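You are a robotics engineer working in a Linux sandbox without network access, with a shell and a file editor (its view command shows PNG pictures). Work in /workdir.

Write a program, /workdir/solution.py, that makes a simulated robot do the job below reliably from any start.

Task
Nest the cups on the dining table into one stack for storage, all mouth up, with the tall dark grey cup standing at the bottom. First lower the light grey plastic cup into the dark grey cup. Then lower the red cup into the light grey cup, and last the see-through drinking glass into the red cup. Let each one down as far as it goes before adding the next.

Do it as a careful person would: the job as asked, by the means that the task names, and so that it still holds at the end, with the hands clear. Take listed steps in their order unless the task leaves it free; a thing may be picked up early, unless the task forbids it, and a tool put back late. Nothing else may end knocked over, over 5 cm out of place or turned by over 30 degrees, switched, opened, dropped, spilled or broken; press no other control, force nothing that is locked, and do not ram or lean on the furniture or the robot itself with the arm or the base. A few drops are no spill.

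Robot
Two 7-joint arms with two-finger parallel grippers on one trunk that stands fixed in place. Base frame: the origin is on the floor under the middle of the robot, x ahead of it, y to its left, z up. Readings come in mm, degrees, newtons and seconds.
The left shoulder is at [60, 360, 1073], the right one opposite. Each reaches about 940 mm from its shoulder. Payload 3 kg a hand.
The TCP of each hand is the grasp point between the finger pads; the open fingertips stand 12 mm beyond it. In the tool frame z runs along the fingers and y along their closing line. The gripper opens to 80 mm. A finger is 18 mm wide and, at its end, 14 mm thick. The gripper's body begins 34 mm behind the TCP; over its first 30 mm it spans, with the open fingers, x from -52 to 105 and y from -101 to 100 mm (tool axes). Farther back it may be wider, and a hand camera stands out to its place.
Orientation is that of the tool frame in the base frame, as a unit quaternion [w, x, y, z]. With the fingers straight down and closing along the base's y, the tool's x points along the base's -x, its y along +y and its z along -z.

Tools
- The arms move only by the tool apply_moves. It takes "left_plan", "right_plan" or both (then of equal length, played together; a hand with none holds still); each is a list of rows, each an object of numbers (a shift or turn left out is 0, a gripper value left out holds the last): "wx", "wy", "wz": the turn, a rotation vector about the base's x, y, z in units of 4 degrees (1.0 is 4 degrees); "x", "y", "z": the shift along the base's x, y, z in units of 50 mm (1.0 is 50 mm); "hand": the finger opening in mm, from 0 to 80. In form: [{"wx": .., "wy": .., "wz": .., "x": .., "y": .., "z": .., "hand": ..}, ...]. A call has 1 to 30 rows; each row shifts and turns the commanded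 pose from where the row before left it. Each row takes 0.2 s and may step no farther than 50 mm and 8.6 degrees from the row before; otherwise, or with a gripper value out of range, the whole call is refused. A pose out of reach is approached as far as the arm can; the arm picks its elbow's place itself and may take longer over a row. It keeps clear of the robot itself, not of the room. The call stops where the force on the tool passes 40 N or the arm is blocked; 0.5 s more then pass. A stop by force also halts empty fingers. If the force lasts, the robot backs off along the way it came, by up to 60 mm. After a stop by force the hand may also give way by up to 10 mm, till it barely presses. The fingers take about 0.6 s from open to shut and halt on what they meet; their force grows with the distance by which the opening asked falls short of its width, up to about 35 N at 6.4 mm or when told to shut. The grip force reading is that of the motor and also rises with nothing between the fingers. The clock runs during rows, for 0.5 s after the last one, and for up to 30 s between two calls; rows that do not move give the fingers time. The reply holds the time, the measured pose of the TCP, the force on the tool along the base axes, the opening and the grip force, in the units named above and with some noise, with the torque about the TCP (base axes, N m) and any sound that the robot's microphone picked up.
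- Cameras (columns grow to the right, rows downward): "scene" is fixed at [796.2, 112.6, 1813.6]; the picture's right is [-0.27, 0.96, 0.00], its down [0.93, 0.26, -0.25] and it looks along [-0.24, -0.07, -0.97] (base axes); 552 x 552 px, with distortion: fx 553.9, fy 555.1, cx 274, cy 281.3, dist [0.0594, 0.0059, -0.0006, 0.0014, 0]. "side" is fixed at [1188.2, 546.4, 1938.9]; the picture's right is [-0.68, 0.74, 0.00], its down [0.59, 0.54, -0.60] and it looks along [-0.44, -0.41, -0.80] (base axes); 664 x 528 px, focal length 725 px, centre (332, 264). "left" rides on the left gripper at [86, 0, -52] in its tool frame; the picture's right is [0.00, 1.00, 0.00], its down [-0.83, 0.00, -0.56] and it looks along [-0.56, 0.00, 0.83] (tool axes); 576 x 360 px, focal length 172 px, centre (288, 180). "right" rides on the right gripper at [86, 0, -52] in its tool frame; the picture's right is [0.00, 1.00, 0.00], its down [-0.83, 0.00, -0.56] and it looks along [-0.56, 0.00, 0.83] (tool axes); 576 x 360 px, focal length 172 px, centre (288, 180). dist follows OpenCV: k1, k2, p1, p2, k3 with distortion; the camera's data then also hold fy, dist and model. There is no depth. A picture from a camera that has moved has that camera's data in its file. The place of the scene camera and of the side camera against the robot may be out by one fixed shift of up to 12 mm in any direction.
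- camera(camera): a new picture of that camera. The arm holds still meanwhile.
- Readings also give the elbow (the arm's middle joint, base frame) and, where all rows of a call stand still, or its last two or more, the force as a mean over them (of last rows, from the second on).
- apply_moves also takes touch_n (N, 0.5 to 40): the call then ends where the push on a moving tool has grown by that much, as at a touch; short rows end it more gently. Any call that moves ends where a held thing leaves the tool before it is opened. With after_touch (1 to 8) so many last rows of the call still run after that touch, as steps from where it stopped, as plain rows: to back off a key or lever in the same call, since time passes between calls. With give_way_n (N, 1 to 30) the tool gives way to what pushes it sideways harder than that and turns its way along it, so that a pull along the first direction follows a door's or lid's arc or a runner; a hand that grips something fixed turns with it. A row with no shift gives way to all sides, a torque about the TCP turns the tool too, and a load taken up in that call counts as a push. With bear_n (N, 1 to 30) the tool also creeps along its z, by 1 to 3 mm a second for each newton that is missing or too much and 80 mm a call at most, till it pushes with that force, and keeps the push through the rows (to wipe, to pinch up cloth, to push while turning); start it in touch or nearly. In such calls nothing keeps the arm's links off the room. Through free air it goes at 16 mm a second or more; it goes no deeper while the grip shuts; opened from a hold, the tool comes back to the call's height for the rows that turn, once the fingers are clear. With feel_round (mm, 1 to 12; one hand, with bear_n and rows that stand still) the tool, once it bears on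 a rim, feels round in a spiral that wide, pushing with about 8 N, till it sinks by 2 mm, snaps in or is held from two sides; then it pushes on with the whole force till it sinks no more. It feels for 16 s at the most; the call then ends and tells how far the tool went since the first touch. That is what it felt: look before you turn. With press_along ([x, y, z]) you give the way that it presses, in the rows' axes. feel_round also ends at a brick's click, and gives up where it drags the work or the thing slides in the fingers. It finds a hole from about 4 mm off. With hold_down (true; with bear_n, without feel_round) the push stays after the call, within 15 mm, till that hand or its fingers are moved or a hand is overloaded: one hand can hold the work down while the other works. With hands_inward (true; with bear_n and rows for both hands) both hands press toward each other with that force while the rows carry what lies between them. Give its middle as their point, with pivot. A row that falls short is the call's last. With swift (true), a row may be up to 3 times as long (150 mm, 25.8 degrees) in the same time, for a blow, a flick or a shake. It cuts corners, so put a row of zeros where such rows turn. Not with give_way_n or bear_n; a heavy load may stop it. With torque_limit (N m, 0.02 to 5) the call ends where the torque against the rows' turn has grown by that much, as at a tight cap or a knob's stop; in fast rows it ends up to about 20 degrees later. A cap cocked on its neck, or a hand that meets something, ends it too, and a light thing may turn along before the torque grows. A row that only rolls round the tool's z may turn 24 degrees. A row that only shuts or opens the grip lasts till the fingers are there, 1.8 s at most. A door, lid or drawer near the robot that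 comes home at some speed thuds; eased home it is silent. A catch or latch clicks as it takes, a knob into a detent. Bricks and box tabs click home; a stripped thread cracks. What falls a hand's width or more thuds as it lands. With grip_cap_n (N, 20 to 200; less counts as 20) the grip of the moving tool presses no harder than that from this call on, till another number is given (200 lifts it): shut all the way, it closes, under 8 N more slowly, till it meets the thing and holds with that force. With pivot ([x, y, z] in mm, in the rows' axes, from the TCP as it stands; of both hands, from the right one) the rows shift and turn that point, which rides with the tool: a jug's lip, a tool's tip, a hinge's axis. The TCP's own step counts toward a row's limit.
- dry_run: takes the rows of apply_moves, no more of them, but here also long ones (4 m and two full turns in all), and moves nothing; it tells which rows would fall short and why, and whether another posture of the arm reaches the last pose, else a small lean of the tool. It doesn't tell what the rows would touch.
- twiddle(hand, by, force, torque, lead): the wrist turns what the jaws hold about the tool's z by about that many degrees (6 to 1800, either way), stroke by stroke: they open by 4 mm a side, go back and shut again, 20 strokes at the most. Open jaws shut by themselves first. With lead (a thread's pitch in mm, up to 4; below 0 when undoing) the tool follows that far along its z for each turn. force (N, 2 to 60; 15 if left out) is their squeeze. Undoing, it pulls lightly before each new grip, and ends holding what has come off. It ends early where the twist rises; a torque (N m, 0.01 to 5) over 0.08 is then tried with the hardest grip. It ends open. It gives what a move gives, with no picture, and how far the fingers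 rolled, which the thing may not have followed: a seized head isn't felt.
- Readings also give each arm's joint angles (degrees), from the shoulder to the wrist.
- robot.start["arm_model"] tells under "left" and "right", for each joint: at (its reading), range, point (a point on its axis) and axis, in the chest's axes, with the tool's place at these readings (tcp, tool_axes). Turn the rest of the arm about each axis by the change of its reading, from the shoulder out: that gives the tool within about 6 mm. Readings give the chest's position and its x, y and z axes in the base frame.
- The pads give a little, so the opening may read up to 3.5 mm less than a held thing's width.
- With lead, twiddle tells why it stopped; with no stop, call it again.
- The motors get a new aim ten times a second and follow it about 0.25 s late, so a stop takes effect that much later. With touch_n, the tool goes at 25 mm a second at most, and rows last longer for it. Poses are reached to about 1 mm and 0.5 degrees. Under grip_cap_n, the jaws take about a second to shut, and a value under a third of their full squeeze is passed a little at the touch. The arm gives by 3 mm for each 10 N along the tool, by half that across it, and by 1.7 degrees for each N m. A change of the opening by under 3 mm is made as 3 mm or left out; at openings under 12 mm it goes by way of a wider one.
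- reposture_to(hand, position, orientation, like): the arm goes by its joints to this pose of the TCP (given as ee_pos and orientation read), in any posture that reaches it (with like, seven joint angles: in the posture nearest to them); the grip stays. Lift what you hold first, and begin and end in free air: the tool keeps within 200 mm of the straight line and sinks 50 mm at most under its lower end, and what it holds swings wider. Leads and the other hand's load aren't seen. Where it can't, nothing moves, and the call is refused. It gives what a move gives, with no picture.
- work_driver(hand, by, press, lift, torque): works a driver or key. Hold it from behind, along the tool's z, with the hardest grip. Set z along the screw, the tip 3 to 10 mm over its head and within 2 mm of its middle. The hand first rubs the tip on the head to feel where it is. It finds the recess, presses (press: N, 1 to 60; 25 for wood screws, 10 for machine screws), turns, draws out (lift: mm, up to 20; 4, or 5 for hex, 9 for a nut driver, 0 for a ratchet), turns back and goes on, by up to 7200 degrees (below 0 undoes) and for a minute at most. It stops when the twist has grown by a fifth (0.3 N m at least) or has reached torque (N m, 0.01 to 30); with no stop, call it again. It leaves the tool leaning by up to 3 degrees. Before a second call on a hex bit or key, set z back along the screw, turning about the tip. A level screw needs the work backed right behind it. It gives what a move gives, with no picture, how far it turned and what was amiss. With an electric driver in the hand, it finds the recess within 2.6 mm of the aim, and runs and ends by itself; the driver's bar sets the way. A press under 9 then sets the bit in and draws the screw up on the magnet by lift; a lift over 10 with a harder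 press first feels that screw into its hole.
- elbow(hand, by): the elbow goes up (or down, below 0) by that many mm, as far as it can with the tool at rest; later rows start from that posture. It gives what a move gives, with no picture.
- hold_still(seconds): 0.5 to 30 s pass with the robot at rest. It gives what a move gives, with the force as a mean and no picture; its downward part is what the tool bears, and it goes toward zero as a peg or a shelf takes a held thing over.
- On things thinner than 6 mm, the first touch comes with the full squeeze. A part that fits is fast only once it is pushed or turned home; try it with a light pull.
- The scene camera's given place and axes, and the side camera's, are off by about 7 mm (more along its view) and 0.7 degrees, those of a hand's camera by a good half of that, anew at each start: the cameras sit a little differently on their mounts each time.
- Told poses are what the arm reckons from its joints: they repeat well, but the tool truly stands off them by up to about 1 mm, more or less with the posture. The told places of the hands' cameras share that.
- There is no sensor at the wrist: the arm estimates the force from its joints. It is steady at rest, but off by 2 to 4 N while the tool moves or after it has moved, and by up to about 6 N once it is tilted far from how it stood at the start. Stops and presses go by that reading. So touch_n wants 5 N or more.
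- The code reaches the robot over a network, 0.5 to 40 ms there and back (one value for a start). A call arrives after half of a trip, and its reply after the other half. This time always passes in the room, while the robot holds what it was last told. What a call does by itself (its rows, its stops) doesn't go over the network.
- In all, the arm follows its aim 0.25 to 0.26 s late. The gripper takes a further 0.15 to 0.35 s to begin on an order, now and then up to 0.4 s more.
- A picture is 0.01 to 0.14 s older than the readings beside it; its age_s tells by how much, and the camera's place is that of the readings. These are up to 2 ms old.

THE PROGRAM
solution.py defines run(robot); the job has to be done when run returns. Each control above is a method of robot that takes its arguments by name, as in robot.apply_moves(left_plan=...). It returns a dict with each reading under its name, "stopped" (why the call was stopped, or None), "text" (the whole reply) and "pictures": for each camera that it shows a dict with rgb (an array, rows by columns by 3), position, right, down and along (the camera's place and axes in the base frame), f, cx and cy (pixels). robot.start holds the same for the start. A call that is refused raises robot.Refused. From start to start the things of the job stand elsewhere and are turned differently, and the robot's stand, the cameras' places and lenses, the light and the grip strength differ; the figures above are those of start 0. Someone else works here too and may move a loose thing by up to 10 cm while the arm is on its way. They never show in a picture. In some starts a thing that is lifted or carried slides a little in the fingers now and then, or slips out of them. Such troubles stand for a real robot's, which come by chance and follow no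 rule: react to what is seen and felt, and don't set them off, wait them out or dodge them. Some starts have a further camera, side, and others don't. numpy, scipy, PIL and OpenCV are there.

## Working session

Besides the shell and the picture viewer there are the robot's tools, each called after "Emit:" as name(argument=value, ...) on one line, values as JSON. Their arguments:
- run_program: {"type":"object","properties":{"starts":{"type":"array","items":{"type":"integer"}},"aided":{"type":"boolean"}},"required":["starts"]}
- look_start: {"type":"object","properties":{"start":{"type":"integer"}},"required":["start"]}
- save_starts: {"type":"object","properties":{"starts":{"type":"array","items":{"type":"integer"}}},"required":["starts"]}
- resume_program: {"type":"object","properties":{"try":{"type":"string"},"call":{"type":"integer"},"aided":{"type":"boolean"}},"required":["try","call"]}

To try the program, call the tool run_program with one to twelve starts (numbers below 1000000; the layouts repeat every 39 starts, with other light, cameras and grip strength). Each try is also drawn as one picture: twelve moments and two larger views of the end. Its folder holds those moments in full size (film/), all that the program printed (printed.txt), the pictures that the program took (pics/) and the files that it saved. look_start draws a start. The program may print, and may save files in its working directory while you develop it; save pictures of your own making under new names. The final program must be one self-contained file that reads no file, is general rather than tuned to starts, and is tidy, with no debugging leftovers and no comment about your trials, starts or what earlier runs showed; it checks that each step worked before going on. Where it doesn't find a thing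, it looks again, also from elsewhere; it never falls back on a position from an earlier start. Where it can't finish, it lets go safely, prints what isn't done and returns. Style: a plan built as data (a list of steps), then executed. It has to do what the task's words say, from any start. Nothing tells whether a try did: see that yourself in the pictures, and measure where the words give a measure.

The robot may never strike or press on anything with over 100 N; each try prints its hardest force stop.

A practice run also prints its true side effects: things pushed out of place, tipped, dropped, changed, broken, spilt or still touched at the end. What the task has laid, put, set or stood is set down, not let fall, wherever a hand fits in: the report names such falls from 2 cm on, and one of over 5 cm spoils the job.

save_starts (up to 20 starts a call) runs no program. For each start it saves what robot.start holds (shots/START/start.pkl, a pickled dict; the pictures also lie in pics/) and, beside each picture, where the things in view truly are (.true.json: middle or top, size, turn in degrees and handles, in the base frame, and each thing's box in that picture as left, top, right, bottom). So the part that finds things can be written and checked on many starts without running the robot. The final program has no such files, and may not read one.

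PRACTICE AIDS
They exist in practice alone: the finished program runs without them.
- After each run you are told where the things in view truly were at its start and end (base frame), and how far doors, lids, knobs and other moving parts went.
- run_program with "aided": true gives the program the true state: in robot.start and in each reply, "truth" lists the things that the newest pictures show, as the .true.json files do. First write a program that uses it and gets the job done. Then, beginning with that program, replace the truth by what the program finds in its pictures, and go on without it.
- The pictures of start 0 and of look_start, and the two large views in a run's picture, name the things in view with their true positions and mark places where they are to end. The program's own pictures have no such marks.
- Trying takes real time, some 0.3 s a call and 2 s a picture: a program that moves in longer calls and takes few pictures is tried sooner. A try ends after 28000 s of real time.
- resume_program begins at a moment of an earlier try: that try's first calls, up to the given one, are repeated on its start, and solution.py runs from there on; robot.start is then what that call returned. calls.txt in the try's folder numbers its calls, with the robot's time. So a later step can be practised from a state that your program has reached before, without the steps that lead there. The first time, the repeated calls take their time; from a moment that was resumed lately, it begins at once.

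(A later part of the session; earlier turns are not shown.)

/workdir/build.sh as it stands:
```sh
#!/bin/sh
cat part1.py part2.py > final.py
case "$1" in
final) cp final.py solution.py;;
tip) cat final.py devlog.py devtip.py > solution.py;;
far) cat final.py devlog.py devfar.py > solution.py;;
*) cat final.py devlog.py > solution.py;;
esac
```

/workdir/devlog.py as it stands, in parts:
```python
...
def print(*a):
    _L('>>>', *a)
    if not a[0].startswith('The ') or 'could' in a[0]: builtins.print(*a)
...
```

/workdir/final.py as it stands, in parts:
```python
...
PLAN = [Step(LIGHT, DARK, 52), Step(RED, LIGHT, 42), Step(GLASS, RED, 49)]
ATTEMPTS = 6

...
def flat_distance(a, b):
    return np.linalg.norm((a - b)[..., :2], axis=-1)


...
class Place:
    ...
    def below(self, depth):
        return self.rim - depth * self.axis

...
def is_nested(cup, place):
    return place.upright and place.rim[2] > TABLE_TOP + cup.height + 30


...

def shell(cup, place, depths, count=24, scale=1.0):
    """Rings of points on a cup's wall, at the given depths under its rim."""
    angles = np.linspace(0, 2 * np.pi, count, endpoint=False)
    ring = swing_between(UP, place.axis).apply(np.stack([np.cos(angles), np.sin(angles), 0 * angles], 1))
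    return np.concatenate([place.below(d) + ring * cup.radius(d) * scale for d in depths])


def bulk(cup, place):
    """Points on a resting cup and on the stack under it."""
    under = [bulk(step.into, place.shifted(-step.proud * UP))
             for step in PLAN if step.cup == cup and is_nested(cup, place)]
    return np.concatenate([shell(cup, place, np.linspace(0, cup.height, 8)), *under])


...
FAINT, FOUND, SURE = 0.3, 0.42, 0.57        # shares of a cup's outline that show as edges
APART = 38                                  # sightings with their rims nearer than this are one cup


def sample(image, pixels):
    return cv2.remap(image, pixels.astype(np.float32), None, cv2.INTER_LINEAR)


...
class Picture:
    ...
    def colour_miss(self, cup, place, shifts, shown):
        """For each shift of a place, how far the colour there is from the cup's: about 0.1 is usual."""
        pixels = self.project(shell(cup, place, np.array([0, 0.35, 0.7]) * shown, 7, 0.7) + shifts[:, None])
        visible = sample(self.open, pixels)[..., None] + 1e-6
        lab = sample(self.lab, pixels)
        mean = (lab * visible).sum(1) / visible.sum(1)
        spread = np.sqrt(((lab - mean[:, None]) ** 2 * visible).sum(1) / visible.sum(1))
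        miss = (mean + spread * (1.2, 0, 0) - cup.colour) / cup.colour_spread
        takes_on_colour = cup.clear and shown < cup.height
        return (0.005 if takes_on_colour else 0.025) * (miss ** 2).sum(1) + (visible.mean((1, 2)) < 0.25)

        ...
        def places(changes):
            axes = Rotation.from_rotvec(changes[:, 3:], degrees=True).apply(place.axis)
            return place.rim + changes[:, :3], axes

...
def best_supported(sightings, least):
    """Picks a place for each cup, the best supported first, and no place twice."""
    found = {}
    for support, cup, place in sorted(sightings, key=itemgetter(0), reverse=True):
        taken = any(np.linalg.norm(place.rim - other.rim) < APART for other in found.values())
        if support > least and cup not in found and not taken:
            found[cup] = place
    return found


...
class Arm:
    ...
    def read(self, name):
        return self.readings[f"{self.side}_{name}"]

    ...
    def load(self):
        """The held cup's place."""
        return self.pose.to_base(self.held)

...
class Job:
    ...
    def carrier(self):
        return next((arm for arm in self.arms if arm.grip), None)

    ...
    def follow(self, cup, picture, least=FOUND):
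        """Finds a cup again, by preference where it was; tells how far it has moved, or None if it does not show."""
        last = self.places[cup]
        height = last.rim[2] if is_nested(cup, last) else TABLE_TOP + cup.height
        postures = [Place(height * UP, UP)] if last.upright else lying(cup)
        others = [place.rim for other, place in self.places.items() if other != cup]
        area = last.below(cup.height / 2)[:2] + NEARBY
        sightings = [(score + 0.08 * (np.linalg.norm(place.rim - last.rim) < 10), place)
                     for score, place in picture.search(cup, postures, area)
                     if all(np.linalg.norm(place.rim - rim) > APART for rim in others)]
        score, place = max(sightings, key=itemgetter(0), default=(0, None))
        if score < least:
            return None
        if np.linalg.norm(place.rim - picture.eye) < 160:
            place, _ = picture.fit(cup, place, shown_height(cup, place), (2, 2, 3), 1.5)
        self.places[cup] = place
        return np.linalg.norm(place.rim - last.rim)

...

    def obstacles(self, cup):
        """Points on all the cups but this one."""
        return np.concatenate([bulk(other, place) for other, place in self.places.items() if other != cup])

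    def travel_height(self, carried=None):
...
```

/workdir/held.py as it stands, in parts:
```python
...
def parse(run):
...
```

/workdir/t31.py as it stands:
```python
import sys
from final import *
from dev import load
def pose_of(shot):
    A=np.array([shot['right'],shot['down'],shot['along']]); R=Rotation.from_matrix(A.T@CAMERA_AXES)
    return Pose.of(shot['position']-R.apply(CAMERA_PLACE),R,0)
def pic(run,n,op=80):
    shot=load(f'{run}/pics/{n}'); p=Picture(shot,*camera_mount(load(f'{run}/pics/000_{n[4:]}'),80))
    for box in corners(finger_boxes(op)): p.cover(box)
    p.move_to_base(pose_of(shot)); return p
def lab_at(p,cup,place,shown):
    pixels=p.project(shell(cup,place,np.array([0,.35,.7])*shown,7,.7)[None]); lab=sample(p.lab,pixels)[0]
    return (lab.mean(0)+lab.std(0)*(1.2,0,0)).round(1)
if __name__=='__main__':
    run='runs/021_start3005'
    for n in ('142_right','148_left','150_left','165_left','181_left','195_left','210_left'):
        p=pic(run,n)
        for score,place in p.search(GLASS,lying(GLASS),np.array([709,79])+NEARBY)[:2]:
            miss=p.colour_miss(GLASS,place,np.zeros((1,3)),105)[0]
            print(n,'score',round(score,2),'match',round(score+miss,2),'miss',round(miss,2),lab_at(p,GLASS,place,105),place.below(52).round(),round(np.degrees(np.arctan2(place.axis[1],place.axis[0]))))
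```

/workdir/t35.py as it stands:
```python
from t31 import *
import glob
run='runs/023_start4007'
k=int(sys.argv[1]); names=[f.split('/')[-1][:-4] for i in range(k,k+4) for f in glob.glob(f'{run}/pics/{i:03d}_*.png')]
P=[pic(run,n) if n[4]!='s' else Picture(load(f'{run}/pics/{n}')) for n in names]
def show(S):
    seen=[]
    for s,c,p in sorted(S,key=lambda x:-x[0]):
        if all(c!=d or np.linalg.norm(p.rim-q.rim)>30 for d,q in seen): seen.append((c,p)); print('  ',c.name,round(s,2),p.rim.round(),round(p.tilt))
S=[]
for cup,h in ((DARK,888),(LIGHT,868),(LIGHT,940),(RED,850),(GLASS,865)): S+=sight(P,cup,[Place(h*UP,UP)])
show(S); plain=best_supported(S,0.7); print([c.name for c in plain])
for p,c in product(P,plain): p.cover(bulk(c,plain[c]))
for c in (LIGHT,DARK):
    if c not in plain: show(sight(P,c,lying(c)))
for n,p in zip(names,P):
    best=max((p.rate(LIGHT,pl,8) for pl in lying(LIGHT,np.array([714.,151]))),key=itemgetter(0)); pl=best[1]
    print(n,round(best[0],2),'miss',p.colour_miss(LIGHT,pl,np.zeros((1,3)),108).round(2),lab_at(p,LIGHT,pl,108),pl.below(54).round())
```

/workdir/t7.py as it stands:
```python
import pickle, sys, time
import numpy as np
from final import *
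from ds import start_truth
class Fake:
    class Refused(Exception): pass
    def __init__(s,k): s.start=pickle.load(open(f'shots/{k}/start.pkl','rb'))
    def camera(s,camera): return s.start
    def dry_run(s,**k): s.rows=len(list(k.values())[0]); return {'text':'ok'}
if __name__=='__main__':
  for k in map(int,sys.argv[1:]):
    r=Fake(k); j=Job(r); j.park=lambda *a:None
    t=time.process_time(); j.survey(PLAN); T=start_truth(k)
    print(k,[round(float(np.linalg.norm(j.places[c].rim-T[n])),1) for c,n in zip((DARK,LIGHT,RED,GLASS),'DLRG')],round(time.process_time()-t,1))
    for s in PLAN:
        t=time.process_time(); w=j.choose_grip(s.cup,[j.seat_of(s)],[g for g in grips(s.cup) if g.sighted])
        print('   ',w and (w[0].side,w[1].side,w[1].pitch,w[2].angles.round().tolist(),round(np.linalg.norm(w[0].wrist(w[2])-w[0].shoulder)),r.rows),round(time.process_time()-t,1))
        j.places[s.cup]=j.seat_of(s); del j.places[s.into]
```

```bash
cd /workdir && cat runs/023_start4007/printed.txt; echo; wc -l runs/023_start4007/calls.txt; cut -c1-230 runs/023_start4007/calls.txt | sed -n 1,140p
```

```text
Setback: the light grey cup is no longer between the fingers.
Setback: stopped in row 5 (left hand): the held thing left the tool; the commanded pose is now the measured one.
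Setback: the light grey cup is no longer between the fingers.
Setback: the light grey cup is no longer between the fingers.
Setback: the light grey cup does not show where it was.
Setback: the light grey cup does not show where it was.
Not done: the light grey cup is not in the dark grey cup.
Not done: the red cup is not in the light grey cup.
Not done: the drinking glass is not in the red cup.

82 runs/023_start4007/calls.txt
1 0.1 s camera
2 0.3 s camera
3 0.4 s camera
4 0.4 s camera
5 26.1 s apply_moves
6 26.1 s dry_run
7 27.3 s apply_moves
8 31.1 s apply_moves
9 31.1 s camera
10 33.3 s apply_moves
11 33.3 s camera
12 34.8 s apply_moves
13 34.8 s camera
14 37.5 s apply_moves
15 38.6 s apply_moves
16 40.6 s apply_moves
17 44.8 s apply_moves
18 47.7 s apply_moves
19 50.6 s apply_moves
20 50.6 s camera
21 50.7 s camera
22 50.8 s camera
23 50.9 s camera
24 83.6 s apply_moves
25 83.6 s dry_run
26 85.0 s apply_moves
27 89.3 s apply_moves
28 89.4 s camera
29 92.8 s apply_moves
30 92.8 s camera
31 94.8 s apply_moves
32 94.9 s camera
33 98.7 s apply_moves
34 100.3 s apply_moves
35 101.6 s apply_moves
36 105.7 s apply_moves
37 108.5 s apply_moves
38 111.2 s apply_moves
39 111.3 s camera
40 111.3 s camera
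41 111.4 s camera
42 111.5 s camera
43 144.2 s apply_moves
44 144.3 s dry_run
45 145.8 s apply_moves
46 150.0 s apply_moves
47 150.0 s camera
48 153.6 s apply_moves
49 153.6 s camera
50 155.6 s apply_moves
51 155.7 s camera
52 159.5 s apply_moves
53 161.0 s apply_moves
54 163.9 s apply_moves
55 163.9 s camera
56 166.2 s dry_run
57 171.3 s apply_moves
58 171.3 s camera
59 172.2 s apply_moves
60 177.6 s apply_moves
61 179.9 s apply_moves
62 182.4 s apply_moves
63 182.5 s camera
64 182.6 s camera
65 182.6 s camera
66 182.7 s camera
67 215.2 s apply_moves
68 215.3 s dry_run
69 216.4 s apply_moves
70 219.4 s apply_moves
71 219.4 s camera
72 223.1 s apply_moves
73 223.9 s apply_moves
74 224.6 s apply_moves
75 224.7 s camera
76 224.7 s camera
77 224.8 s camera
78 224.9 s camera
79 254.9 s dry_run
80 258.7 s apply_moves
81 258.7 s camera
82 262.8 s apply_moves
```

```bash
cd /workdir && cat devtip.py; cat devlog.py; cat t33.py; cat t34.py; cat t20.py; ls runs | awk -F_ '{print $1}' | uniq -c | tr '\n' ' '
```

```text
def _run(robot):
    rng = np.random.default_rng(int(abs(sum(robot.start['left_ee_pos'])) * 10) + SALT)
    k = int(rng.choice(WHICH)); cup = PLAN[k].cup
    job = Job(robot); job.survey(PLAN)
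    if k: job.execute(PLAN[:k])
    place = job.places[cup]; ob = job.obstacles(cup)
    for _ in range(40):
        heading = rng.uniform(-180, 180); d = turn('z', heading).apply([1, 0, 0])
        if min(flat_distance(place.rim + d * s, ob).min() for s in (60, 120)) < 45 or (d[0] + d[1] < -0.5 and abs(place.rim[1]) < 200): continue
        axis = d * np.sin(0.66) + UP * np.cos(0.66)
        goal = Place(np.r_[place.rim[:2] + 10 * d[:2], TABLE_TOP + 24] + axis * cup.height, axis)
        if job.choose_grip(cup, [goal], [g for g in grips(cup) if g.sighted]): break
    builtins.print('tip', cup.name, round(heading)); _L('TIP', cup.name, heading)
    job.seat_of = lambda step: goal
    try:
        job.take(cup, PLAN[k]); del job.seat_of
        arm = job.carrier; grip = arm.grip
        put = job.choose_put(arm, [goal])[0]; job.travel(arm, put, 25)
        arm.set_fingers(grip.opening); arm.move(arm.pose.shifted(axis * 50), pace=30); job.rise(arm)
    except Setback as e: _L(e)
    job.__dict__.pop('seat_of', None)
    _L('TIPPED'); job.survey(PLAN[k:])
    undone = job.execute(PLAN[k:]); job.clear_away(); builtins.print('undone', len(undone))
SALT, WHICH = 7, [2]


# ======== DEV ONLY
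import builtins, time, traceback
_log = None
def _L(*a):
    builtins.print(*a, file=_log, flush=True)
def _fmt(v):
    if isinstance(v, Place): return f"P{v.rim.round(1).tolist()}t{v.tilt:.1f}" + (f"h{np.degrees(np.arctan2(v.axis[1], v.axis[0])):.0f}" if v.tilt > 3 else "")
    if isinstance(v, Pose): return f"@{v.at.round().tolist()}{v.angles.round().tolist()}"
    if isinstance(v, tuple) and len(v) == 3: return f"{v[0].side} side{v[1].side} pitch{v[1].pitch} {_fmt(v[2])} stretch {np.linalg.norm(v[0].wrist(v[2])-v[0].shoulder):.0f}"
    if isinstance(v, tuple): return ' '.join(map(_fmt, v))
    return str(v)
def _truth(r):
    s = ''
    for t in r.get('truth', []):
        if 'size' in t and ('cup' in t['name'] or 'glass' in t['name']):
            h = round(max(t['size'])); k = {128: 'D', 108: 'L', 90: 'R', 105: 'G'}.get(h, '?')
            s += f" {k}{[int(v) for v in np.array(t['centre']) + UP * h / 2]}t{t['tilt']}" if t['tilt'] < 20 else f" {k}mid{t['centre']}t{t['tilt']}"
    return s
class _Proxy:
    def __init__(s, robot): s.r = robot; s.start = robot.start; s.Refused = robot.Refused; s.n = 0; s.pics = 0
    def apply_moves(s, **k):
        s.n += 1
        r = s.r.apply_moves(**k); a = 'left' if 'left_plan' in k else 'right'
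        extra = [l for l in r['text'].split('\n') if not l.startswith(('left', 'right', 'chest', 'time')) and 'stopped' not in l]
        st = traceback.extract_stack(); tag = '/'.join(f.name for f in st if f.name not in ('play','apply_moves','run','_run','execute','advance','w','<genexpr>') and 'solution' in f.filename)
        _L(f"{s.n:3d} {r['time_s']:6.1f}", a[0], tag, r[a + '_ee_pos'], r[a + '_ft_force'], r[a + '_opening'], ('TOUCH' if 'as much as' in (r['stopped'] or '') else (r['stopped'] or '')[:110]), extra or '')
        return r
    def camera(s, **k):
        s.n += 1; s.pics += 1; r = s.r.camera(**k); t = _truth(r); _L(f"{s.n:3d}    look#{s.pics}", k['camera'], t); return r
    def dry_run(s, **k):
        s.n += 1; r = s.r.dry_run(**k); _L(f"{s.n:3d}    dry", len(list(k.values())[0]), r['text'][:260].replace('\n', ' ')); return r
    def __getattr__(s, name):
        def f(**k):
            s.n += 1; r = getattr(s.r, name)(**k); _L(f"{s.n:3d}   ", name, k, r['stopped']); return r
        return f
def _wrap(cls, name, after):
    f = getattr(cls, name)
    def w(self, *a, **k):
        t = time.process_time(); out = f(self, *a, **k); after(self, out, time.process_time() - t, *a); return out
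    setattr(cls, name, w)
_wrap(Job, 'follow', lambda s, o, t, cup, *a: _L('         follow', cup.name, None if o is None else round(o, 1), _fmt(s.places[cup])))
_wrap(Job, 'choose_put', lambda s, o, t, *a: _L('         put', _fmt(o), f'{t:.1f}s'))
_wrap(Job, 'choose_grip', lambda s, o, t, *a: _L('         choose', _fmt(o), f'{t:.1f}s'))
_wrap(Job, 'survey', lambda s, o, t, *a: _L('         survey', {c.name[0:4]: _fmt(p) for c, p in s.places.items()}, f'{t:.1f}s'))
_wrap(Job, 'let_down', lambda s, o, t, *a: _L('         excess', round(o, 1)))
_wrap(Arm, 'look', lambda s, o, t, *a: s.grip and _L('         held', _fmt(s.pose.to_base(s.held)), 'bite', round((s.held.rim - PAD_MIDDLE) @ s.held.axis, 1)))
_wrap(Picture, 'search', lambda s, o, t, cup, postures, area, *a: area is not WORK_AREA and _L('           sc', [round(float(x[0]), 2) for x in o]))
import sys
_wrap(Picture, 'fit', lambda s, o, t, cup, *a: sys._getframe(2).f_code.co_name == 'line_up' and _L('         over', _fmt(o[0]), round(o[1], 2)))
_sight = sight
def sight(pictures, cup, postures):
    o = _sight(pictures, cup, postures)
    _L('           sight', cup.name, len(postures), [(round(float(s), 2), _fmt(p)) for s, _, p in sorted(o, key=lambda x: -x[0])[:1] + [x for x in sorted(o, key=lambda x: -x[0]) if np.linalg.norm(x[2].rim - max(o, key=lambda x: x[0])[2].rim) > 40][:1]])
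    return o
def print(*a):
    _L('>>>', *a)
    if not a[0].startswith('The ') or 'could' in a[0]: builtins.print(*a)
_run = run
def run(robot):
    global _log
    _log = open('log.txt', 'w')
    try: _run(_Proxy(robot))
    except Exception: _L(traceback.format_exc()); raise
from t31 import *
import glob,re,os,pickle
CUPS={'light':LIGHT,'red':RED,'drinking':GLASS,'dark':DARK}
out=[]
for run in sorted(glob.glob('runs/0*_*')):
    if not os.path.exists(run+'/log.txt') or int(run[5:8])<7: continue
    files=[f.split('/')[-1][:-4] for f in sorted(glob.glob(run+'/pics/*.png')) if '/000_' not in f]
    mounts={}; k=None
    for l in open(run+'/log.txt'):
        w=l.split()
        if len(w)>1 and w[1].startswith('look#'): k=int(w[1][5:])
        if w and w[0]=='follow' and w[-2]!='None' and k and k<=len(files):
            m=re.search(r'P(\[[^\]]*\])t([\d.]+)(?:h(-?\d+))?',l); cup=CUPS[w[1]]
            rim=np.array(eval(m[1])); t=np.radians(float(m[2])); h=np.radians(float(m[3] or 0))
            place=Place(rim,np.array([np.sin(t)*np.cos(h),np.sin(t)*np.sin(h),np.cos(t)])); n=files[k-1]
            if n[4:] not in ('left','right') or is_nested(cup,place): continue
            if cup!=GLASS and place.upright and k%4: continue
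            shot=load(f'{run}/pics/{n}')
            if n[4:] not in mounts: mounts[n[4:]]=camera_mount(load(f'{run}/pics/000_{n[4:]}'),80)
            p=Picture(shot,*mounts[n[4:]])
            for box in corners(finger_boxes(80)): p.cover(box)
            p.move_to_base(pose_of(shot))
            px=p.project(shell(cup,place,np.array([0,.35,.7])*cup.height,7,.7)[None])
            if sample(p.open,px).mean()<.8: continue
            view=np.degrees(np.arccos(unit(p.eye-place.below(cup.height/2))@place.axis))
            out.append((run[5:],n,w[1],place.upright,view,lab_at(p,cup,place,cup.height),p.edge_match(cup,place.rim[None],place.axis[None],cup.height)[0],p.colour_miss(cup,place,np.zeros((1,3)),cup.height)[0]))
pickle.dump(out,open('/tmp/t33.pkl','wb'))
np.set_printoptions(suppress=True)
for c in CUPS:
    for lo,hi in ((0,20),(20,40),(40,60),(60,180)):
        A=np.array([np.r_[o[5],o[6],o[7]] for o in out if o[2]==c and lo<=o[4]<hi])
        if len(A): print(c,(lo,hi),len(A),'mean',A.mean(0).round(2),'sd',A[:,:3].std(0).round(1),'lo',A[:,:3].min(0),'hi',A[:,:3].max(0),'miss max',A[:,4].max().round(2),'score min',(A[:,3]-A[:,4]).min().round(2))
import sys,glob,os,importlib,pickle
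import numpy as np
from dev import load
from t7 import start_truth
import t31, final as F, dataclasses
OLD=dataclasses.replace(F.GLASS,colour=(70,-1.5,11),colour_spread=(10,4,6))
half=int(sys.argv[1]); seen=set(); runs=[]
for run in sorted(glob.glob('runs/01[3-9]_*')+glob.glob('runs/02*_*')):
    k=int(run.split('start')[1])
    if k not in seen: seen.add(k); runs.append((run,k))
out=[]
for run,k in runs[half::2]:
    P=[t31.pic(run,'000_left'),t31.pic(run,'000_right')]+[F.Picture(load(f'{run}/pics/000_{n}')) for n in ('scene','side') if os.path.exists(f'{run}/pics/000_{n}.png')]
    T=start_truth(k%39); row=[k,len(P)]
    for cup in (OLD,F.GLASS):
        S=F.sight(P,cup,[F.Place((760+105)*F.UP,F.UP)])
        good=max([s for s,_,p in S if np.linalg.norm(p.rim-T['G'])<20],default=0)
        false=max([s for s,_,p in S if all(np.linalg.norm(p.rim-t)>38 for t in T.values())],default=0)
        other=max([s for s,_,p in S if any(np.linalg.norm(p.rim-T[n])<=38 for n in 'DLR')],default=0)
        row+=[good,false,other]
    out.append(row)
pickle.dump(out,open(f'/tmp/t34_{half}.pkl','wb'))
from t7 import *
bad=0
for k in range(int(sys.argv[1]),39,2):
    r=Fake(k); j=Job(r); j.park=lambda *a:None; j.travel=lambda *a:None
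    j.survey(PLAN); T=start_truth(k)
    print(k,j.surveys,[round(float(np.linalg.norm(j.places[c].rim-T[n])),1) for c,n in zip((DARK,LIGHT,RED,GLASS),'DLRG')],end=' | ',flush=True)
      1 003       3 004      12 005       4 006       6 007      10 008       6 009       6 010       2 011       2 012      12 013      12 014       1 015       2 016      12 017      12 018      12 019      12 020      12 021       8 022      12 023 
```

```bash
cd /workdir && export OMP_NUM_THREADS=1 OPENBLAS_NUM_THREADS=1; cat part1.py part2.py > final.py; ls -la /tmp/t33.pkl; python - <<'E'
import pickle,numpy as np
np.set_printoptions(suppress=True)
o=pickle.load(open('/tmp/t33.pkl','rb'))
for c in ('dark','light','red','drinking'):
    for up in (True,False):
        A=np.array([np.r_[x[5],x[6],x[7]] for x in o if x[2]==c and x[3]==up])
        if len(A): print(c,up,len(A),A.mean(0).round(2),A[:,:3].std(0).round(1),A[:,:3].min(0),A[:,:3].max(0), sorted({x[0] for x in o if x[2]==c and x[3]==up}) if not up else '')
E
grep -l "TIP " runs/*/log.txt | while read f; do echo $f $(grep "^TIP " $f); done
```

```text
-rw-r--r-- 1 agent agent 94010 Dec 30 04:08 /tmp/t33.pkl
dark True 26 [26.57  0.22  2.72  0.61  0.09] [12.5  0.9  2.6] [12.2 -1.4 -0.6] [50.3  2.4  9.7] 
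light True 21 [55.94  0.31  3.66  0.7   0.03] [8.5 1.3 1.8] [43.5 -3.2  0. ] [73.4  2.5  6.8] 
light False 7 [74.11  0.33  6.69  0.71  0.12] [12.9  0.2  2.1] [55.7  0.1  4.3] [89.8  0.8 10.5] ['008_start24']
red True 54 [39.67 30.9  20.03  0.6   0.02] [5.2 4.5 3.6] [27.9 10.2 10. ] [54.  39.3 27.4] 
drinking True 426 [69.75 -0.92  9.87  0.52  0.03] [6.8 1.9 4.2] [47.7 -8.1 -4.1] [88.8  5.  21.4] 
drinking False 80 [79.83 -3.48  8.28  0.51  0.06] [7.7 1.3 3.4] [53.4 -5.7  1.2] [94.9 -1.  14.1] ['007_start3', '008_start104', '010_start119', '011_start117', '011_start119', '012_start117', '012_start119', '013_start207', '017_start235']
runs/009_start110/log.txt TIP red cup 151.62819786488336
runs/009_start111/log.txt TIP light grey cup 173.98849884792855
runs/009_start112/log.txt TIP red cup -145.19604384612626
runs/009_start113/log.txt TIP light grey cup 103.91721400981919
runs/009_start114/log.txt TIP red cup -70.76281603914728
runs/009_start115/log.txt TIP light grey cup 68.84631788683492
runs/010_start116/log.txt TIP red cup 136.00292012157269
runs/010_start117/log.txt TIP drinking glass 79.5618371946465
runs/010_start118/log.txt TIP red cup 58.84761183331676
runs/010_start119/log.txt TIP drinking glass 108.7468152684695
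runs/010_start120/log.txt TIP drinking glass -22.634518795311465
runs/010_start121/log.txt TIP red cup 172.91872709985603
runs/011_start117/log.txt TIP drinking glass 143.8626918520133
runs/011_start119/log.txt TIP drinking glass 108.7468152684695
runs/012_start117/log.txt TIP drinking glass 143.8626918520133
runs/012_start119/log.txt TIP drinking glass 108.7468152684695
runs/022_start2040/log.txt TIP drinking glass 115.50602349985365
runs/022_start2043/log.txt TIP drinking glass 128.84956100258944
runs/022_start2047/log.txt TIP drinking glass -39.400548601808254
runs/022_start2049/log.txt TIP drinking glass 7.601664421516517
runs/022_start2050/log.txt TIP drinking glass -38.87998119200077
runs/022_start2067/log.txt TIP drinking glass 109.97254027163672
runs/022_start3005/log.txt TIP drinking glass 87.95309123618313
runs/022_start3007/log.txt TIP drinking glass 100.81500022816346
```

```bash
cd /workdir && export OMP_NUM_THREADS=1 OPENBLAS_NUM_THREADS=1; python - <<'E'
import re
def sub(path, old, new):
    s=open(path).read(); assert s.count(old)==1, (path, old, s.count(old)); open(path,'w').write(s.replace(old,new))
sub('part1.py','ATTEMPTS = 6','ATTEMPTS = 10')
sub('part1.py','''APART = 38                                  # sightings with their rims nearer than this are one cup
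''','''SIDE_LIGHT = 1.3                            # how much brighter a cup's wall is when it faces the ceiling
''')
sub('part1.py','''def shell(cup, place, depths''','''def overlap(*resting):
    """Whether two resting cups, each as (cup, place), take up the same room other than as the plan nests them."""
    for (cup, place), (other, _) in (resting, resting[::-1]):
        if is_nested(cup, place) and any((step.cup, step.into) == (cup, other) for step in PLAN):
            return False
    return flat_distance(*(place.below(cup.height / 2) for cup, place in resting)) < 52


def shell(cup, place, depths''')
sub('part1.py','''        lab = sample(self.lab, pixels)
        mean''','''        lab = sample(self.lab, pixels) / (1 if place.upright or cup.clear else SIDE_LIGHT)
        mean''')
sub('part2.py','''        taken = any(np.linalg.norm(place.rim - other.rim) < APART for other in found.values())
''','''        taken = any(overlap((cup, place), other) for other in found.items())
''')
sub('part2.py','''        others = [place.rim for other, place in self.places.items() if other != cup]
''','')
sub('part2.py','''                     if all(np.linalg.norm(place.rim - rim) > APART for rim in others)]''',
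'''                     if not any(overlap((cup, place), other) for other in self.others(cup))]''')
sub('part2.py','''    def obstacles(self, cup):
        """Points on all the cups but this one."""
        return np.concatenate([bulk(other, place) for other, place in self.places.items() if other != cup])
''','''    def others(self, cup):
        """The resting cups but this one, each as (cup, place)."""
        carried = self.carrier and self.carrier.grip.cup
        return [(other, place) for other, place in self.places.items() if other not in (cup, carried)]

    def obstacles(self, cup):
        return np.concatenate([bulk(*other) for other in self.others(cup)])
''')
E
cat part1.py part2.py > final.py; grep -n APART final.py; (python t35.py 78 > /tmp/a.txt 2>&1 &) ; python t35.py 91; sleep 5; echo; cat /tmp/a.txt
```

```text
   dark grey cup 1.86 [519. 202. 888.] 0
   red cup 1.84 [678. 356. 850.] 0
   light grey cup 0.8 [534. 170. 868.] 0
   drinking glass 0.44 [809. -47. 865.] 0
   light grey cup 0.28 [529. 245. 868.] 0
['dark grey cup', 'red cup']
   light grey cup 1.57 [738. 197. 802.] 85
   light grey cup 0.5 [691.  88. 802.] 85
   light grey cup 0.34 [609. 726. 802.] 85
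   light grey cup 0.18 [978. 564. 802.] 85
   light grey cup 0.17 [812.  42. 802.] 85
091_left 0.61 miss [0.05] [84.6  5.7 11.2] [725. 130. 797.]
092_right 0.63 miss [0.03] [87.2  3.1  7.5] [711. 150. 797.]
093_scene 0.86 miss [0.01] [82.  -0.3  3.5] [700. 142. 797.]
094_side 0.82 miss [0.03] [86.4  2.8  9.3] [703. 147. 797.]

   red cup 1.95 [683. 350. 850.] 0
   dark grey cup 1.69 [519. 197. 888.] 0
   light grey cup 0.76 [516. 172. 868.] 0
   light grey cup 0.5 [515. 250. 868.] 0
   drinking glass 0.42 [809. -47. 865.] 0
   light grey cup 0.25 [1067. -368.  940.] 0
   light grey cup 0.19 [1031. -310.  940.] 0
['red cup', 'dark grey cup']
   light grey cup 1.92 [745. 194. 802.] 85
   light grey cup 0.37 [690. 105. 802.] 85
   light grey cup 0.24 [1099. -188.  802.] 85
   light grey cup 0.19 [806. -52. 802.] 85
078_left 0.72 miss [0.03] [81.   4.2  6.3] [715. 149. 797.]
079_right 0.7 miss [0.04] [90.1  3.3  8. ] [712. 151. 797.]
080_scene 0.86 miss [0.01] [80.2 -0.1  3.7] [700. 142. 797.]
081_side 0.83 miss [0.03] [86.4  2.8  9.3] [703. 147. 797.]
```

```bash
cd /workdir && export OMP_NUM_THREADS=1 OPENBLAS_NUM_THREADS=1; (timeout 560 python t20.py 0 > /tmp/a.txt 2>&1 &) ; timeout 560 python t20.py 1; sleep 15; echo; cat /tmp/a.txt
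```

```text
1 1 [2.0, 0.7, 2.3, 0.4] | 3 1 [3.1, 2.3, 2.1, 6.1] | 5 1 [2.4, 2.7, 2.3, 4.5] | 7 1 [1.6, 6.7, 2.3, 1.8] | 9 1 [0.8, 1.6, 2.8, 2.6] | 11 1 [5.6, 6.4, 4.2, 8.3] | 13 1 [0.6, 1.9, 2.0, 3.5] | 15 1 [1.2, 2.4, 4.4, 5.8] | 17 1 [2.0, 1.2, 0.6, 1.4] | 19 1 [0.2, 5.7, 3.4, 0.9] | 21 1 [3.9, 5.0, 4.7, 4.7] | 23 1 [5.2, 5.8, 6.1, 6.0] | 25 1 [1.3, 1.5, 3.3, 0.7] | 27 1 [1.9, 2.2, 2.3, 2.7] | 29 1 [1.8, 5.2, 4.8, 9.6] | 31 1 [7.6, 4.3, 10.9, 6.4] | 33 1 [2.0, 1.9, 4.6, 1.3] | 35 1 [0.9, 1.7, 3.4, 5.9] | 37 1 [1.8, 2.8, 3.7, 8.6] | 
0 1 [2.7, 5.5, 2.9, 4.6] | 2 1 [2.6, 1.7, 2.3, 4.6] | 4 1 [0.4, 1.2, 3.2, 2.2] | 6 1 [3.8, 5.1, 4.9, 6.0] | 8 1 [1.2, 10.8, 7.8, 12.8] | 10 1 [0.3, 1.2, 4.6, 1.8] | 12 1 [1.8, 1.6, 2.5, 1.8] | 14 1 [1.6, 2.0, 1.6, 3.5] | 16 1 [1.7, 3.2, 2.7, 1.5] | 18 1 [5.1, 6.9, 1.6, 12.6] | 20 1 [1.7, 5.7, 4.3, 9.4] | 22 1 [1.6, 2.0, 2.5, 4.2] | 24 1 [1.5, 6.5, 2.5, 5.4] | 26 1 [0.7, 4.0, 3.2, 6.1] | 28 1 [3.0, 2.0, 2.3, 4.6] | 30 1 [3.6, 2.2, 5.2, 7.6] | 32 1 [0.6, 3.8, 4.5, 8.8] | 34 1 [2.2, 4.7, 2.3, 4.1] | 36 1 [0.7, 3.3, 2.3, 6.8] | 38 1 [2.1, 6.5, 6.1, 6.7] | 
```

```bash
cd /workdir && sed -i 's/axis = d \* np.sin(0.66) + UP \* np.cos(0.66)/axis = d * np.sin(TILT) + UP * np.cos(TILT)/; s/TABLE_TOP + 24\]/TABLE_TOP + 3 + cup.foot * np.sin(TILT)]/; s/^SALT, WHICH = 7, \[2\]/SALT, WHICH, TILT = 7, [0, 1], 0.92/' devtip.py && tail -3 devtip.py && ./build.sh tip && python -c "import ast;ast.parse(open('solution.py').read())"
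```

```text
    _L('TIPPED'); job.survey(PLAN[k:])
    undone = job.execute(PLAN[k:]); job.clear_away(); builtins.print('undone', len(undone))
SALT, WHICH, TILT = 7, [0, 1], 0.92
```

Emit:
run_program(starts=[110,111,112,113,114,115,116,118], aided=true)

```text
start 110: the program ran to its end; ended at 503 s after 211 calls; force stops 0; side effects: none; picture: runs/024_start110/film.png
truly, at the start (base frame, mm): plastic cup middle [634.0, 105.0, 814.0], turned -66.0 degrees; tall plastic cup middle [477.0, 158.0, 824.0], turned -23.0 degrees; plastic cup middle [689.0, 315.0, 805.0], turned -166.0 degrees; drinking glass middle [783.0, -28.0, 813.0], turned 112.0 degrees; lid middle [664.0, 440.0, 816.0], turned 135.0 degrees; modelling clay tub middle [664.0, 440.0, 789.0], turned 135.0 degrees; bottle cap middle [379.0, 219.0, 767.0], turned 135.0 degrees; charging cable middle [579.0, 470.0, 740.0]
truly, at the end (base frame, mm): plastic cup middle [478.0, 157.0, 887.0], turned -88.0 degrees; tall plastic cup middle [479.0, 157.0, 824.0], turned -22.0 degrees; plastic cup middle [736.0, 360.0, 797.0], turned 35.0 degrees; drinking glass middle [783.0, -28.0, 813.0], turned 112.0 degrees
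truly, parts that move: keyboard delete key slides from 0 (shut) to 2 (open) mm: -0 at the start, -0 to -0 on the way, -0 at the end; keyboard zero key slides from 0 (shut) to 2 (open) mm: -0 at the start, -0 to -0 on the way, -0 at the end; keyboard nine key slides from 0 (shut) to 2 (open) mm: -0 at the start, -0 to -0 on the way, -0 at the end; keyboard p key slides from 0 (shut) to 2 (open) mm: -0 at the start, -0 to -0 on the way, -0 at the end; keyboard enter key slides from 0 (shut) to 2 (open) mm: -0 at the start, -0 to -0 on the way, -0 at the end; keyboard eight key slides from 0 (shut) to 2 (open) mm: -0 at the start, -0 to -0 on the way, -0 at the end; keyboard o key slides from 0 (shut) to 2 (open) mm: -0 at the start, -0 to -0 on the way, -0 at the end; keyboard seven key slides from 0 (shut) to 2 (open) mm: -0 at the start, -0 to -0 on the way, -0 at the end
tip red cup 86
Setback: the fingers met something on their way to the red cup.
Setback: the red cup does not show where it was.
Setback: the red cup does not show where it was.
Setback: the red cup does not show where it was.
Setback: the red cup does not show where it was.
Setback: the red cup does not show where it was.
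Setback: the red cup does not show where it was.
Setback: the red cup does not show where it was.
Setback: the red cup does not show where it was.
Setback: the red cup does not show where it was.
undone 2

start 111: the program ran to its end; ended at 465 s after 195 calls; force stops 0; side effects: none; picture: runs/024_start111/film.png
truly, at the start (base frame, mm): plastic cup middle [646.0, 94.0, 814.0], turned 152.0 degrees; tall plastic cup middle [521.0, 197.0, 824.0], turned 135.0 degrees; plastic cup middle [745.0, 332.0, 805.0], turned 18.0 degrees; drinking glass middle [763.0, -30.0, 813.0], turned -115.0 degrees; bottle cap middle [415.0, 254.0, 767.0], turned 135.0 degrees
truly, at the end (base frame, mm): plastic cup middle [523.0, 197.0, 886.0], turned 135.0 degrees; tall plastic cup middle [523.0, 197.0, 824.0], turned 131.0 degrees; plastic cup middle [707.0, 384.0, 797.0], turned 17.0 degrees; drinking glass middle [763.0, -30.0, 813.0], turned -115.0 degrees
truly, parts that move: keyboard delete key slides from 0 (shut) to 2 (open) mm: -0 at the start, -0 to -0 on the way, -0 at the end; keyboard zero key slides from 0 (shut) to 2 (open) mm: -0 at the start, -0 to -0 on the way, -0 at the end; keyboard p key slides from 0 (shut) to 2 (open) mm: -0 at the start, -0 to -0 on the way, -0 at the end; keyboard nine key slides from 0 (shut) to 2 (open) mm: -0 at the start, -0 to -0 on the way, -0 at the end; keyboard eight key slides from 0 (shut) to 2 (open) mm: -0 at the start, -0 to -0 on the way, -0 at the end; keyboard o key slides from 0 (shut) to 2 (open) mm: -0 at the start, -0 to -0 on the way, -0 at the end; keyboard enter key slides from 0 (shut) to 2 (open) mm: -0 at the start, -0 to -0 on the way, -0 at the end; keyboard seven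 key slides from 0 (shut) to 2 (open) mm: -0 at the start, -0 to -0 on the way, -0 at the end
tip red cup 136
Setback: the red cup does not show where it was.
Setback: the red cup does not show where it was.
Setback: the red cup does not show where it was.
Setback: the red cup does not show where it was.
Setback: the red cup does not show where it was.
Setback: the red cup does not show where it was.
Setback: the red cup does not show where it was.
Setback: the red cup does not show where it was.
Setback: the red cup does not show where it was.
Setback: the red cup does not show where it was.
undone 2

start 112: the program ran to its end; ended at 492 s after 152 calls; force stops 0; side effects: none; picture: runs/024_start112/film.png
truly, at the start (base frame, mm): plastic cup middle [627.0, 118.0, 814.0], turned -94.0 degrees; tall plastic cup middle [521.0, 197.0, 824.0], turned 135.0 degrees; plastic cup middle [704.0, 247.0, 805.0], turned 42.0 degrees; drinking glass middle [889.0, -136.0, 813.0], turned -142.0 degrees; lid middle [699.0, 476.0, 816.0], turned 135.0 degrees; bottle cap middle [415.0, 254.0, 767.0], turned 135.0 degrees; modelling clay tub middle [699.0, 476.0, 789.0], turned 135.0 degrees; charging cable middle [614.0, 505.0, 740.0]
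truly, at the end (base frame, mm): plastic cup middle [583.0, 238.0, 797.0], turned 0.0 degrees; tall plastic cup middle [521.0, 197.0, 824.0], turned 135.0 degrees; plastic cup middle [704.0, 247.0, 805.0], turned 42.0 degrees; drinking glass middle [889.0, -136.0, 813.0], turned -142.0 degrees
truly, parts that move: keyboard delete key slides from 0 (shut) to 2 (open) mm: -0 at the start, -0 to -0 on the way, -0 at the end
tip light grey cup 103
Setback: the light grey cup does not show where it was.
Setback: the light grey cup does not show where it was.
Setback: the light grey cup does not show where it was.
Setback: the light grey cup does not show where it was.
Setback: the light grey cup does not show where it was.
Setback: the light grey cup does not show where it was.
Setback: the light grey cup does not show where it was.
Setback: the light grey cup does not show where it was.
Setback: the light grey cup does not show where it was.
Setback: the light grey cup does not show where it was.
undone 3

start 113: the program crashed; ended at 62 s after 43 calls; force stops 0; side effects: beaker is still touched; picture: runs/024_start113/film.png
truly, at the start (base frame, mm): plastic cup middle [708.0, 20.0, 814.0], turned -15.0 degrees; tall plastic cup middle [521.0, 126.0, 824.0], turned 135.0 degrees; plastic cup middle [740.0, 282.0, 805.0], turned 112.0 degrees; drinking glass middle [907.0, -167.0, 813.0], turned 113.0 degrees; lid middle [699.0, 405.0, 816.0], turned 135.0 degrees; modelling clay tub middle [699.0, 405.0, 789.0], turned 135.0 degrees; bottle cap middle [415.0, 183.0, 767.0], turned 135.0 degrees; charging cable middle [614.0, 434.0, 740.0]
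truly, at the end (base frame, mm): plastic cup middle [522.0, 126.0, 887.0], turned -12.0 degrees; tall plastic cup middle [522.0, 126.0, 824.0], turned 135.0 degrees; plastic cup middle [740.0, 281.0, 805.0], turned 111.0 degrees; drinking glass middle [907.0, -167.0, 813.0], turned 113.0 degrees; lid middle [699.0, 405.0, 816.0], turned 135.0 degrees; modelling clay tub middle [699.0, 405.0, 789.0], turned 135.0 degrees; screwdriver middle [848.0, 123.0, 771.0], turned -97.0 degrees; door key middle [816.0, 91.0, 762.0], turned 145.0 degrees; charging cable middle [614.0, 434.0, 740.0]; bottle cap middle [415.0, 183.0, 767.0], turned 135.0 degrees; keyboard delete key middle [1066.0, 19.0, 777.0], slid to -0.0 (shut 0.0, open 2.0)
truly, parts that move: keyboard delete key slides from 0 (shut) to 2 (open) mm: -0 at the start, -0 to -0 on the way, -0 at the end; keyboard zero key slides from 0 (shut) to 2 (open) mm: -0 at the start, -0 to -0 on the way, -0 at the end; keyboard nine key slides from 0 (shut) to 2 (open) mm: -0 at the start, -0 to -0 on the way, -0 at the end; keyboard eight key slides from 0 (shut) to 2 (open) mm: -0 at the start, -0 to -0 on the way, -0 at the end; keyboard p key slides from 0 (shut) to 2 (open) mm: -0 at the start, -0 to -0 on the way, -0 at the end; keyboard seven key slides from 0 (shut) to 2 (open) mm: -0 at the start, -0 to -0 on the way, -0 at the end; keyboard o key slides from 0 (shut) to 2 (open) mm: -0 at the start, -0 to -0 on the way, -0 at the end
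tip red cup -43
Traceback (most recent call last):
  File "solution.py", line 1115, in run
    try: _run(_Proxy(robot))
         ~~~~^^^^^^^^^^^^^^^
  File "solution.py", line 1135, in _run
    put = job.choose_put(arm, [goal])[0]; job.travel(arm, put, 25)
          ~~~~~~~~~~~~~~~~~~~~~~~~~~~^^^
TypeError: 'NoneType' object is not subscriptable

start 114: the program ran to its end; ended at 256 s after 146 calls; force stops 0; side effects: none; picture: runs/024_start114/film.png
truly, at the start (base frame, mm): plastic cup middle [628.0, 45.0, 814.0], turned 74.0 degrees; tall plastic cup middle [465.0, 180.0, 824.0], turned 124.0 degrees; plastic cup middle [700.0, 276.0, 805.0], turned -66.0 degrees; drinking glass middle [824.0, -139.0, 813.0], turned 104.0 degrees; lid middle [664.0, 440.0, 816.0], turned 135.0 degrees; modelling clay tub middle [664.0, 440.0, 789.0], turned 135.0 degrees
truly, at the end (base frame, mm): plastic cup middle [463.0, 181.0, 884.0], turned -61.0 degrees; tall plastic cup middle [463.0, 181.0, 824.0], turned 123.0 degrees; plastic cup middle [463.0, 181.0, 935.0], turned -61.0 degrees; drinking glass middle [463.0, 181.0, 978.0], turned 57.0 degrees; lid middle [664.0, 440.0, 816.0], turned 135.0 degrees
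truly, parts that move: keyboard delete key slides from 0 (shut) to 2 (open) mm: -0 at the start, -0 to -0 on the way, -0 at the end; keyboard zero key slides from 0 (shut) to 2 (open) mm: -0 at the start, -0 to -0 on the way, -0 at the end; keyboard nine key slides from 0 (shut) to 2 (open) mm: -0 at the start, -0 to -0 on the way, -0 at the end; keyboard eight key slides from 0 (shut) to 2 (open) mm: -0 at the start, -0 to -0 on the way, -0 at the end; keyboard p key slides from 0 (shut) to 2 (open) mm: -0 at the start, -0 to -0 on the way, -0 at the end; keyboard o key slides from 0 (shut) to 2 (open) mm: -0 at the start, -0 to -0 on the way, -0 at the end; keyboard seven key slides from 0 (shut) to 2 (open) mm: -0 at the start, -0 to -0 on the way, -0 at the end; keyboard enter key slides from 0 (shut) to 2 (open) mm: -0 at the start, -0 to -0 on the way, -0 at the end
tip light grey cup 84
undone 0

start 115: the program ran to its end; ended at 262 s after 150 calls; force stops 0; side effects: none; picture: runs/024_start115/film.png
truly, at the start (base frame, mm): plastic cup middle [708.0, 5.0, 814.0], turned -27.0 degrees; tall plastic cup middle [573.0, 74.0, 824.0], turned 21.0 degrees; plastic cup middle [780.0, 238.0, 805.0], turned 68.0 degrees; drinking glass middle [884.0, -182.0, 813.0], turned -174.0 degrees; bottle cap middle [450.0, 148.0, 767.0], turned 135.0 degrees; lid middle [735.0, 370.0, 816.0], turned 135.0 degrees
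truly, at the end (base frame, mm): plastic cup middle [573.0, 77.0, 885.0], turned -48.0 degrees; tall plastic cup middle [573.0, 77.0, 824.0], turned 19.0 degrees; plastic cup middle [573.0, 77.0, 940.0], turned 87.0 degrees; drinking glass middle [572.0, 77.0, 982.0], turned 130.0 degrees
truly, parts that move: keyboard delete key slides from 0 (shut) to 2 (open) mm: -0 at the start, -0 to -0 on the way, -0 at the end; keyboard zero key slides from 0 (shut) to 2 (open) mm: -0 at the start, -0 to -0 on the way, -0 at the end; keyboard nine key slides from 0 (shut) to 2 (open) mm: -0 at the start, -0 to -0 on the way, -0 at the end; keyboard eight key slides from 0 (shut) to 2 (open) mm: -0 at the start, -0 to -0 on the way, -0 at the end; keyboard enter key slides from 0 (shut) to 2 (open) mm: -0 at the start, -0 to -0 on the way, -0 at the end; keyboard shift key slides from 0 (shut) to 2 (open) mm: -0 at the start, -0 to -0 on the way, -0 at the end; keyboard p key slides from 0 (shut) to 2 (open) mm: -0 at the start, -0 to -0 on the way, -0 at the end; keyboard seven key slides from 0 (shut) to 2 (open) mm: -0 at the start, -0 to -0 on the way, -0 at the end
tip red cup -130
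undone 0

start 116: the program ran to its end; ended at 300 s after 180 calls; force stops 0; side effects: none; picture: runs/024_start116/film.png
truly, at the start (base frame, mm): plastic cup middle [738.0, 46.0, 814.0], turned 14.0 degrees; tall plastic cup middle [557.0, 91.0, 824.0], turned 135.0 degrees; plastic cup middle [777.0, 284.0, 805.0], turned -134.0 degrees; drinking glass middle [801.0, -70.0, 813.0], turned -162.0 degrees; lid middle [735.0, 370.0, 816.0], turned 135.0 degrees; bottle cap middle [450.0, 148.0, 767.0], turned 135.0 degrees; modelling clay tub middle [735.0, 370.0, 789.0], turned 135.0 degrees; charging cable middle [650.0, 399.0, 740.0]
truly, at the end (base frame, mm): plastic cup middle [558.0, 91.0, 885.0], turned 35.0 degrees; tall plastic cup middle [558.0, 91.0, 824.0], turned 146.0 degrees; plastic cup middle [558.0, 91.0, 935.0], turned 71.0 degrees; drinking glass middle [558.0, 91.0, 977.0], turned -166.0 degrees
truly, parts that move: keyboard delete key slides from 0 (shut) to 2 (open) mm: -0 at the start, -0 to -0 on the way, -0 at the end; keyboard zero key slides from 0 (shut) to 2 (open) mm: -0 at the start, -0 to -0 on the way, -0 at the end; keyboard nine key slides from 0 (shut) to 2 (open) mm: -0 at the start, -0 to -0 on the way, -0 at the end; keyboard p key slides from 0 (shut) to 2 (open) mm: -0 at the start, -0 to -0 on the way, -0 at the end; keyboard eight key slides from 0 (shut) to 2 (open) mm: -0 at the start, -0 to -0 on the way, -0 at the end; keyboard enter key slides from 0 (shut) to 2 (open) mm: -0 at the start, -0 to -0 on the way, -0 at the end; keyboard colon key slides from 0 (shut) to 2 (open) mm: -0 at the start, -0 to -0 on the way, -0 at the end; keyboard seven key slides from 0 (shut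) to 2 (open) mm: -0 at the start, -0 to -0 on the way, -0 at the end
tip red cup 62
undone 0

start 118: the program ran to its end; ended at 358 s after 88 calls; force stops 0; side effects: none; picture: runs/024_start118/film.png
truly, at the start (base frame, mm): plastic cup middle [725.0, 35.0, 814.0], turned 176.0 degrees; tall plastic cup middle [582.0, 88.0, 824.0], turned -102.0 degrees; plastic cup middle [748.0, 182.0, 805.0], turned -143.0 degrees; drinking glass middle [835.0, -49.0, 813.0], turned -95.0 degrees; lid middle [735.0, 370.0, 816.0], turned 135.0 degrees; bottle cap middle [450.0, 148.0, 767.0], turned 135.0 degrees; modelling clay tub middle [735.0, 370.0, 789.0], turned 135.0 degrees; charging cable middle [650.0, 399.0, 740.0]
truly, at the end (base frame, mm): plastic cup middle [836.0, 22.0, 799.0], turned -91.0 degrees; tall plastic cup middle [582.0, 88.0, 824.0], turned -102.0 degrees; plastic cup middle [748.0, 182.0, 805.0], turned -143.0 degrees; drinking glass middle [835.0, -49.0, 813.0], turned -95.0 degrees
truly, parts that move: keyboard delete key slides from 0 (shut) to 2 (open) mm: -0 at the start, -0 to -0 on the way, -0 at the end; keyboard enter key slides from 0 (shut) to 2 (open) mm: -0 at the start, -0 to -0 on the way, -0 at the end; keyboard shift key slides from 0 (shut) to 2 (open) mm: -0 at the start, -0 to -0 on the way, -0 at the end
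tip light grey cup 32
Setback: no arm can get hold of the light grey cup.
Setback: no arm can get hold of the light grey cup.
Setback: no arm can get hold of the light grey cup.
Setback: no arm can get hold of the light grey cup.
Setback: no arm can get hold of the light grey cup.
Setback: no arm can get hold of the light grey cup.
Setback: no arm can get hold of the light grey cup.
Setback: no arm can get hold of the light grey cup.
Setback: no arm can get hold of the light grey cup.
Setback: no arm can get hold of the light grey cup.
undone 3
```

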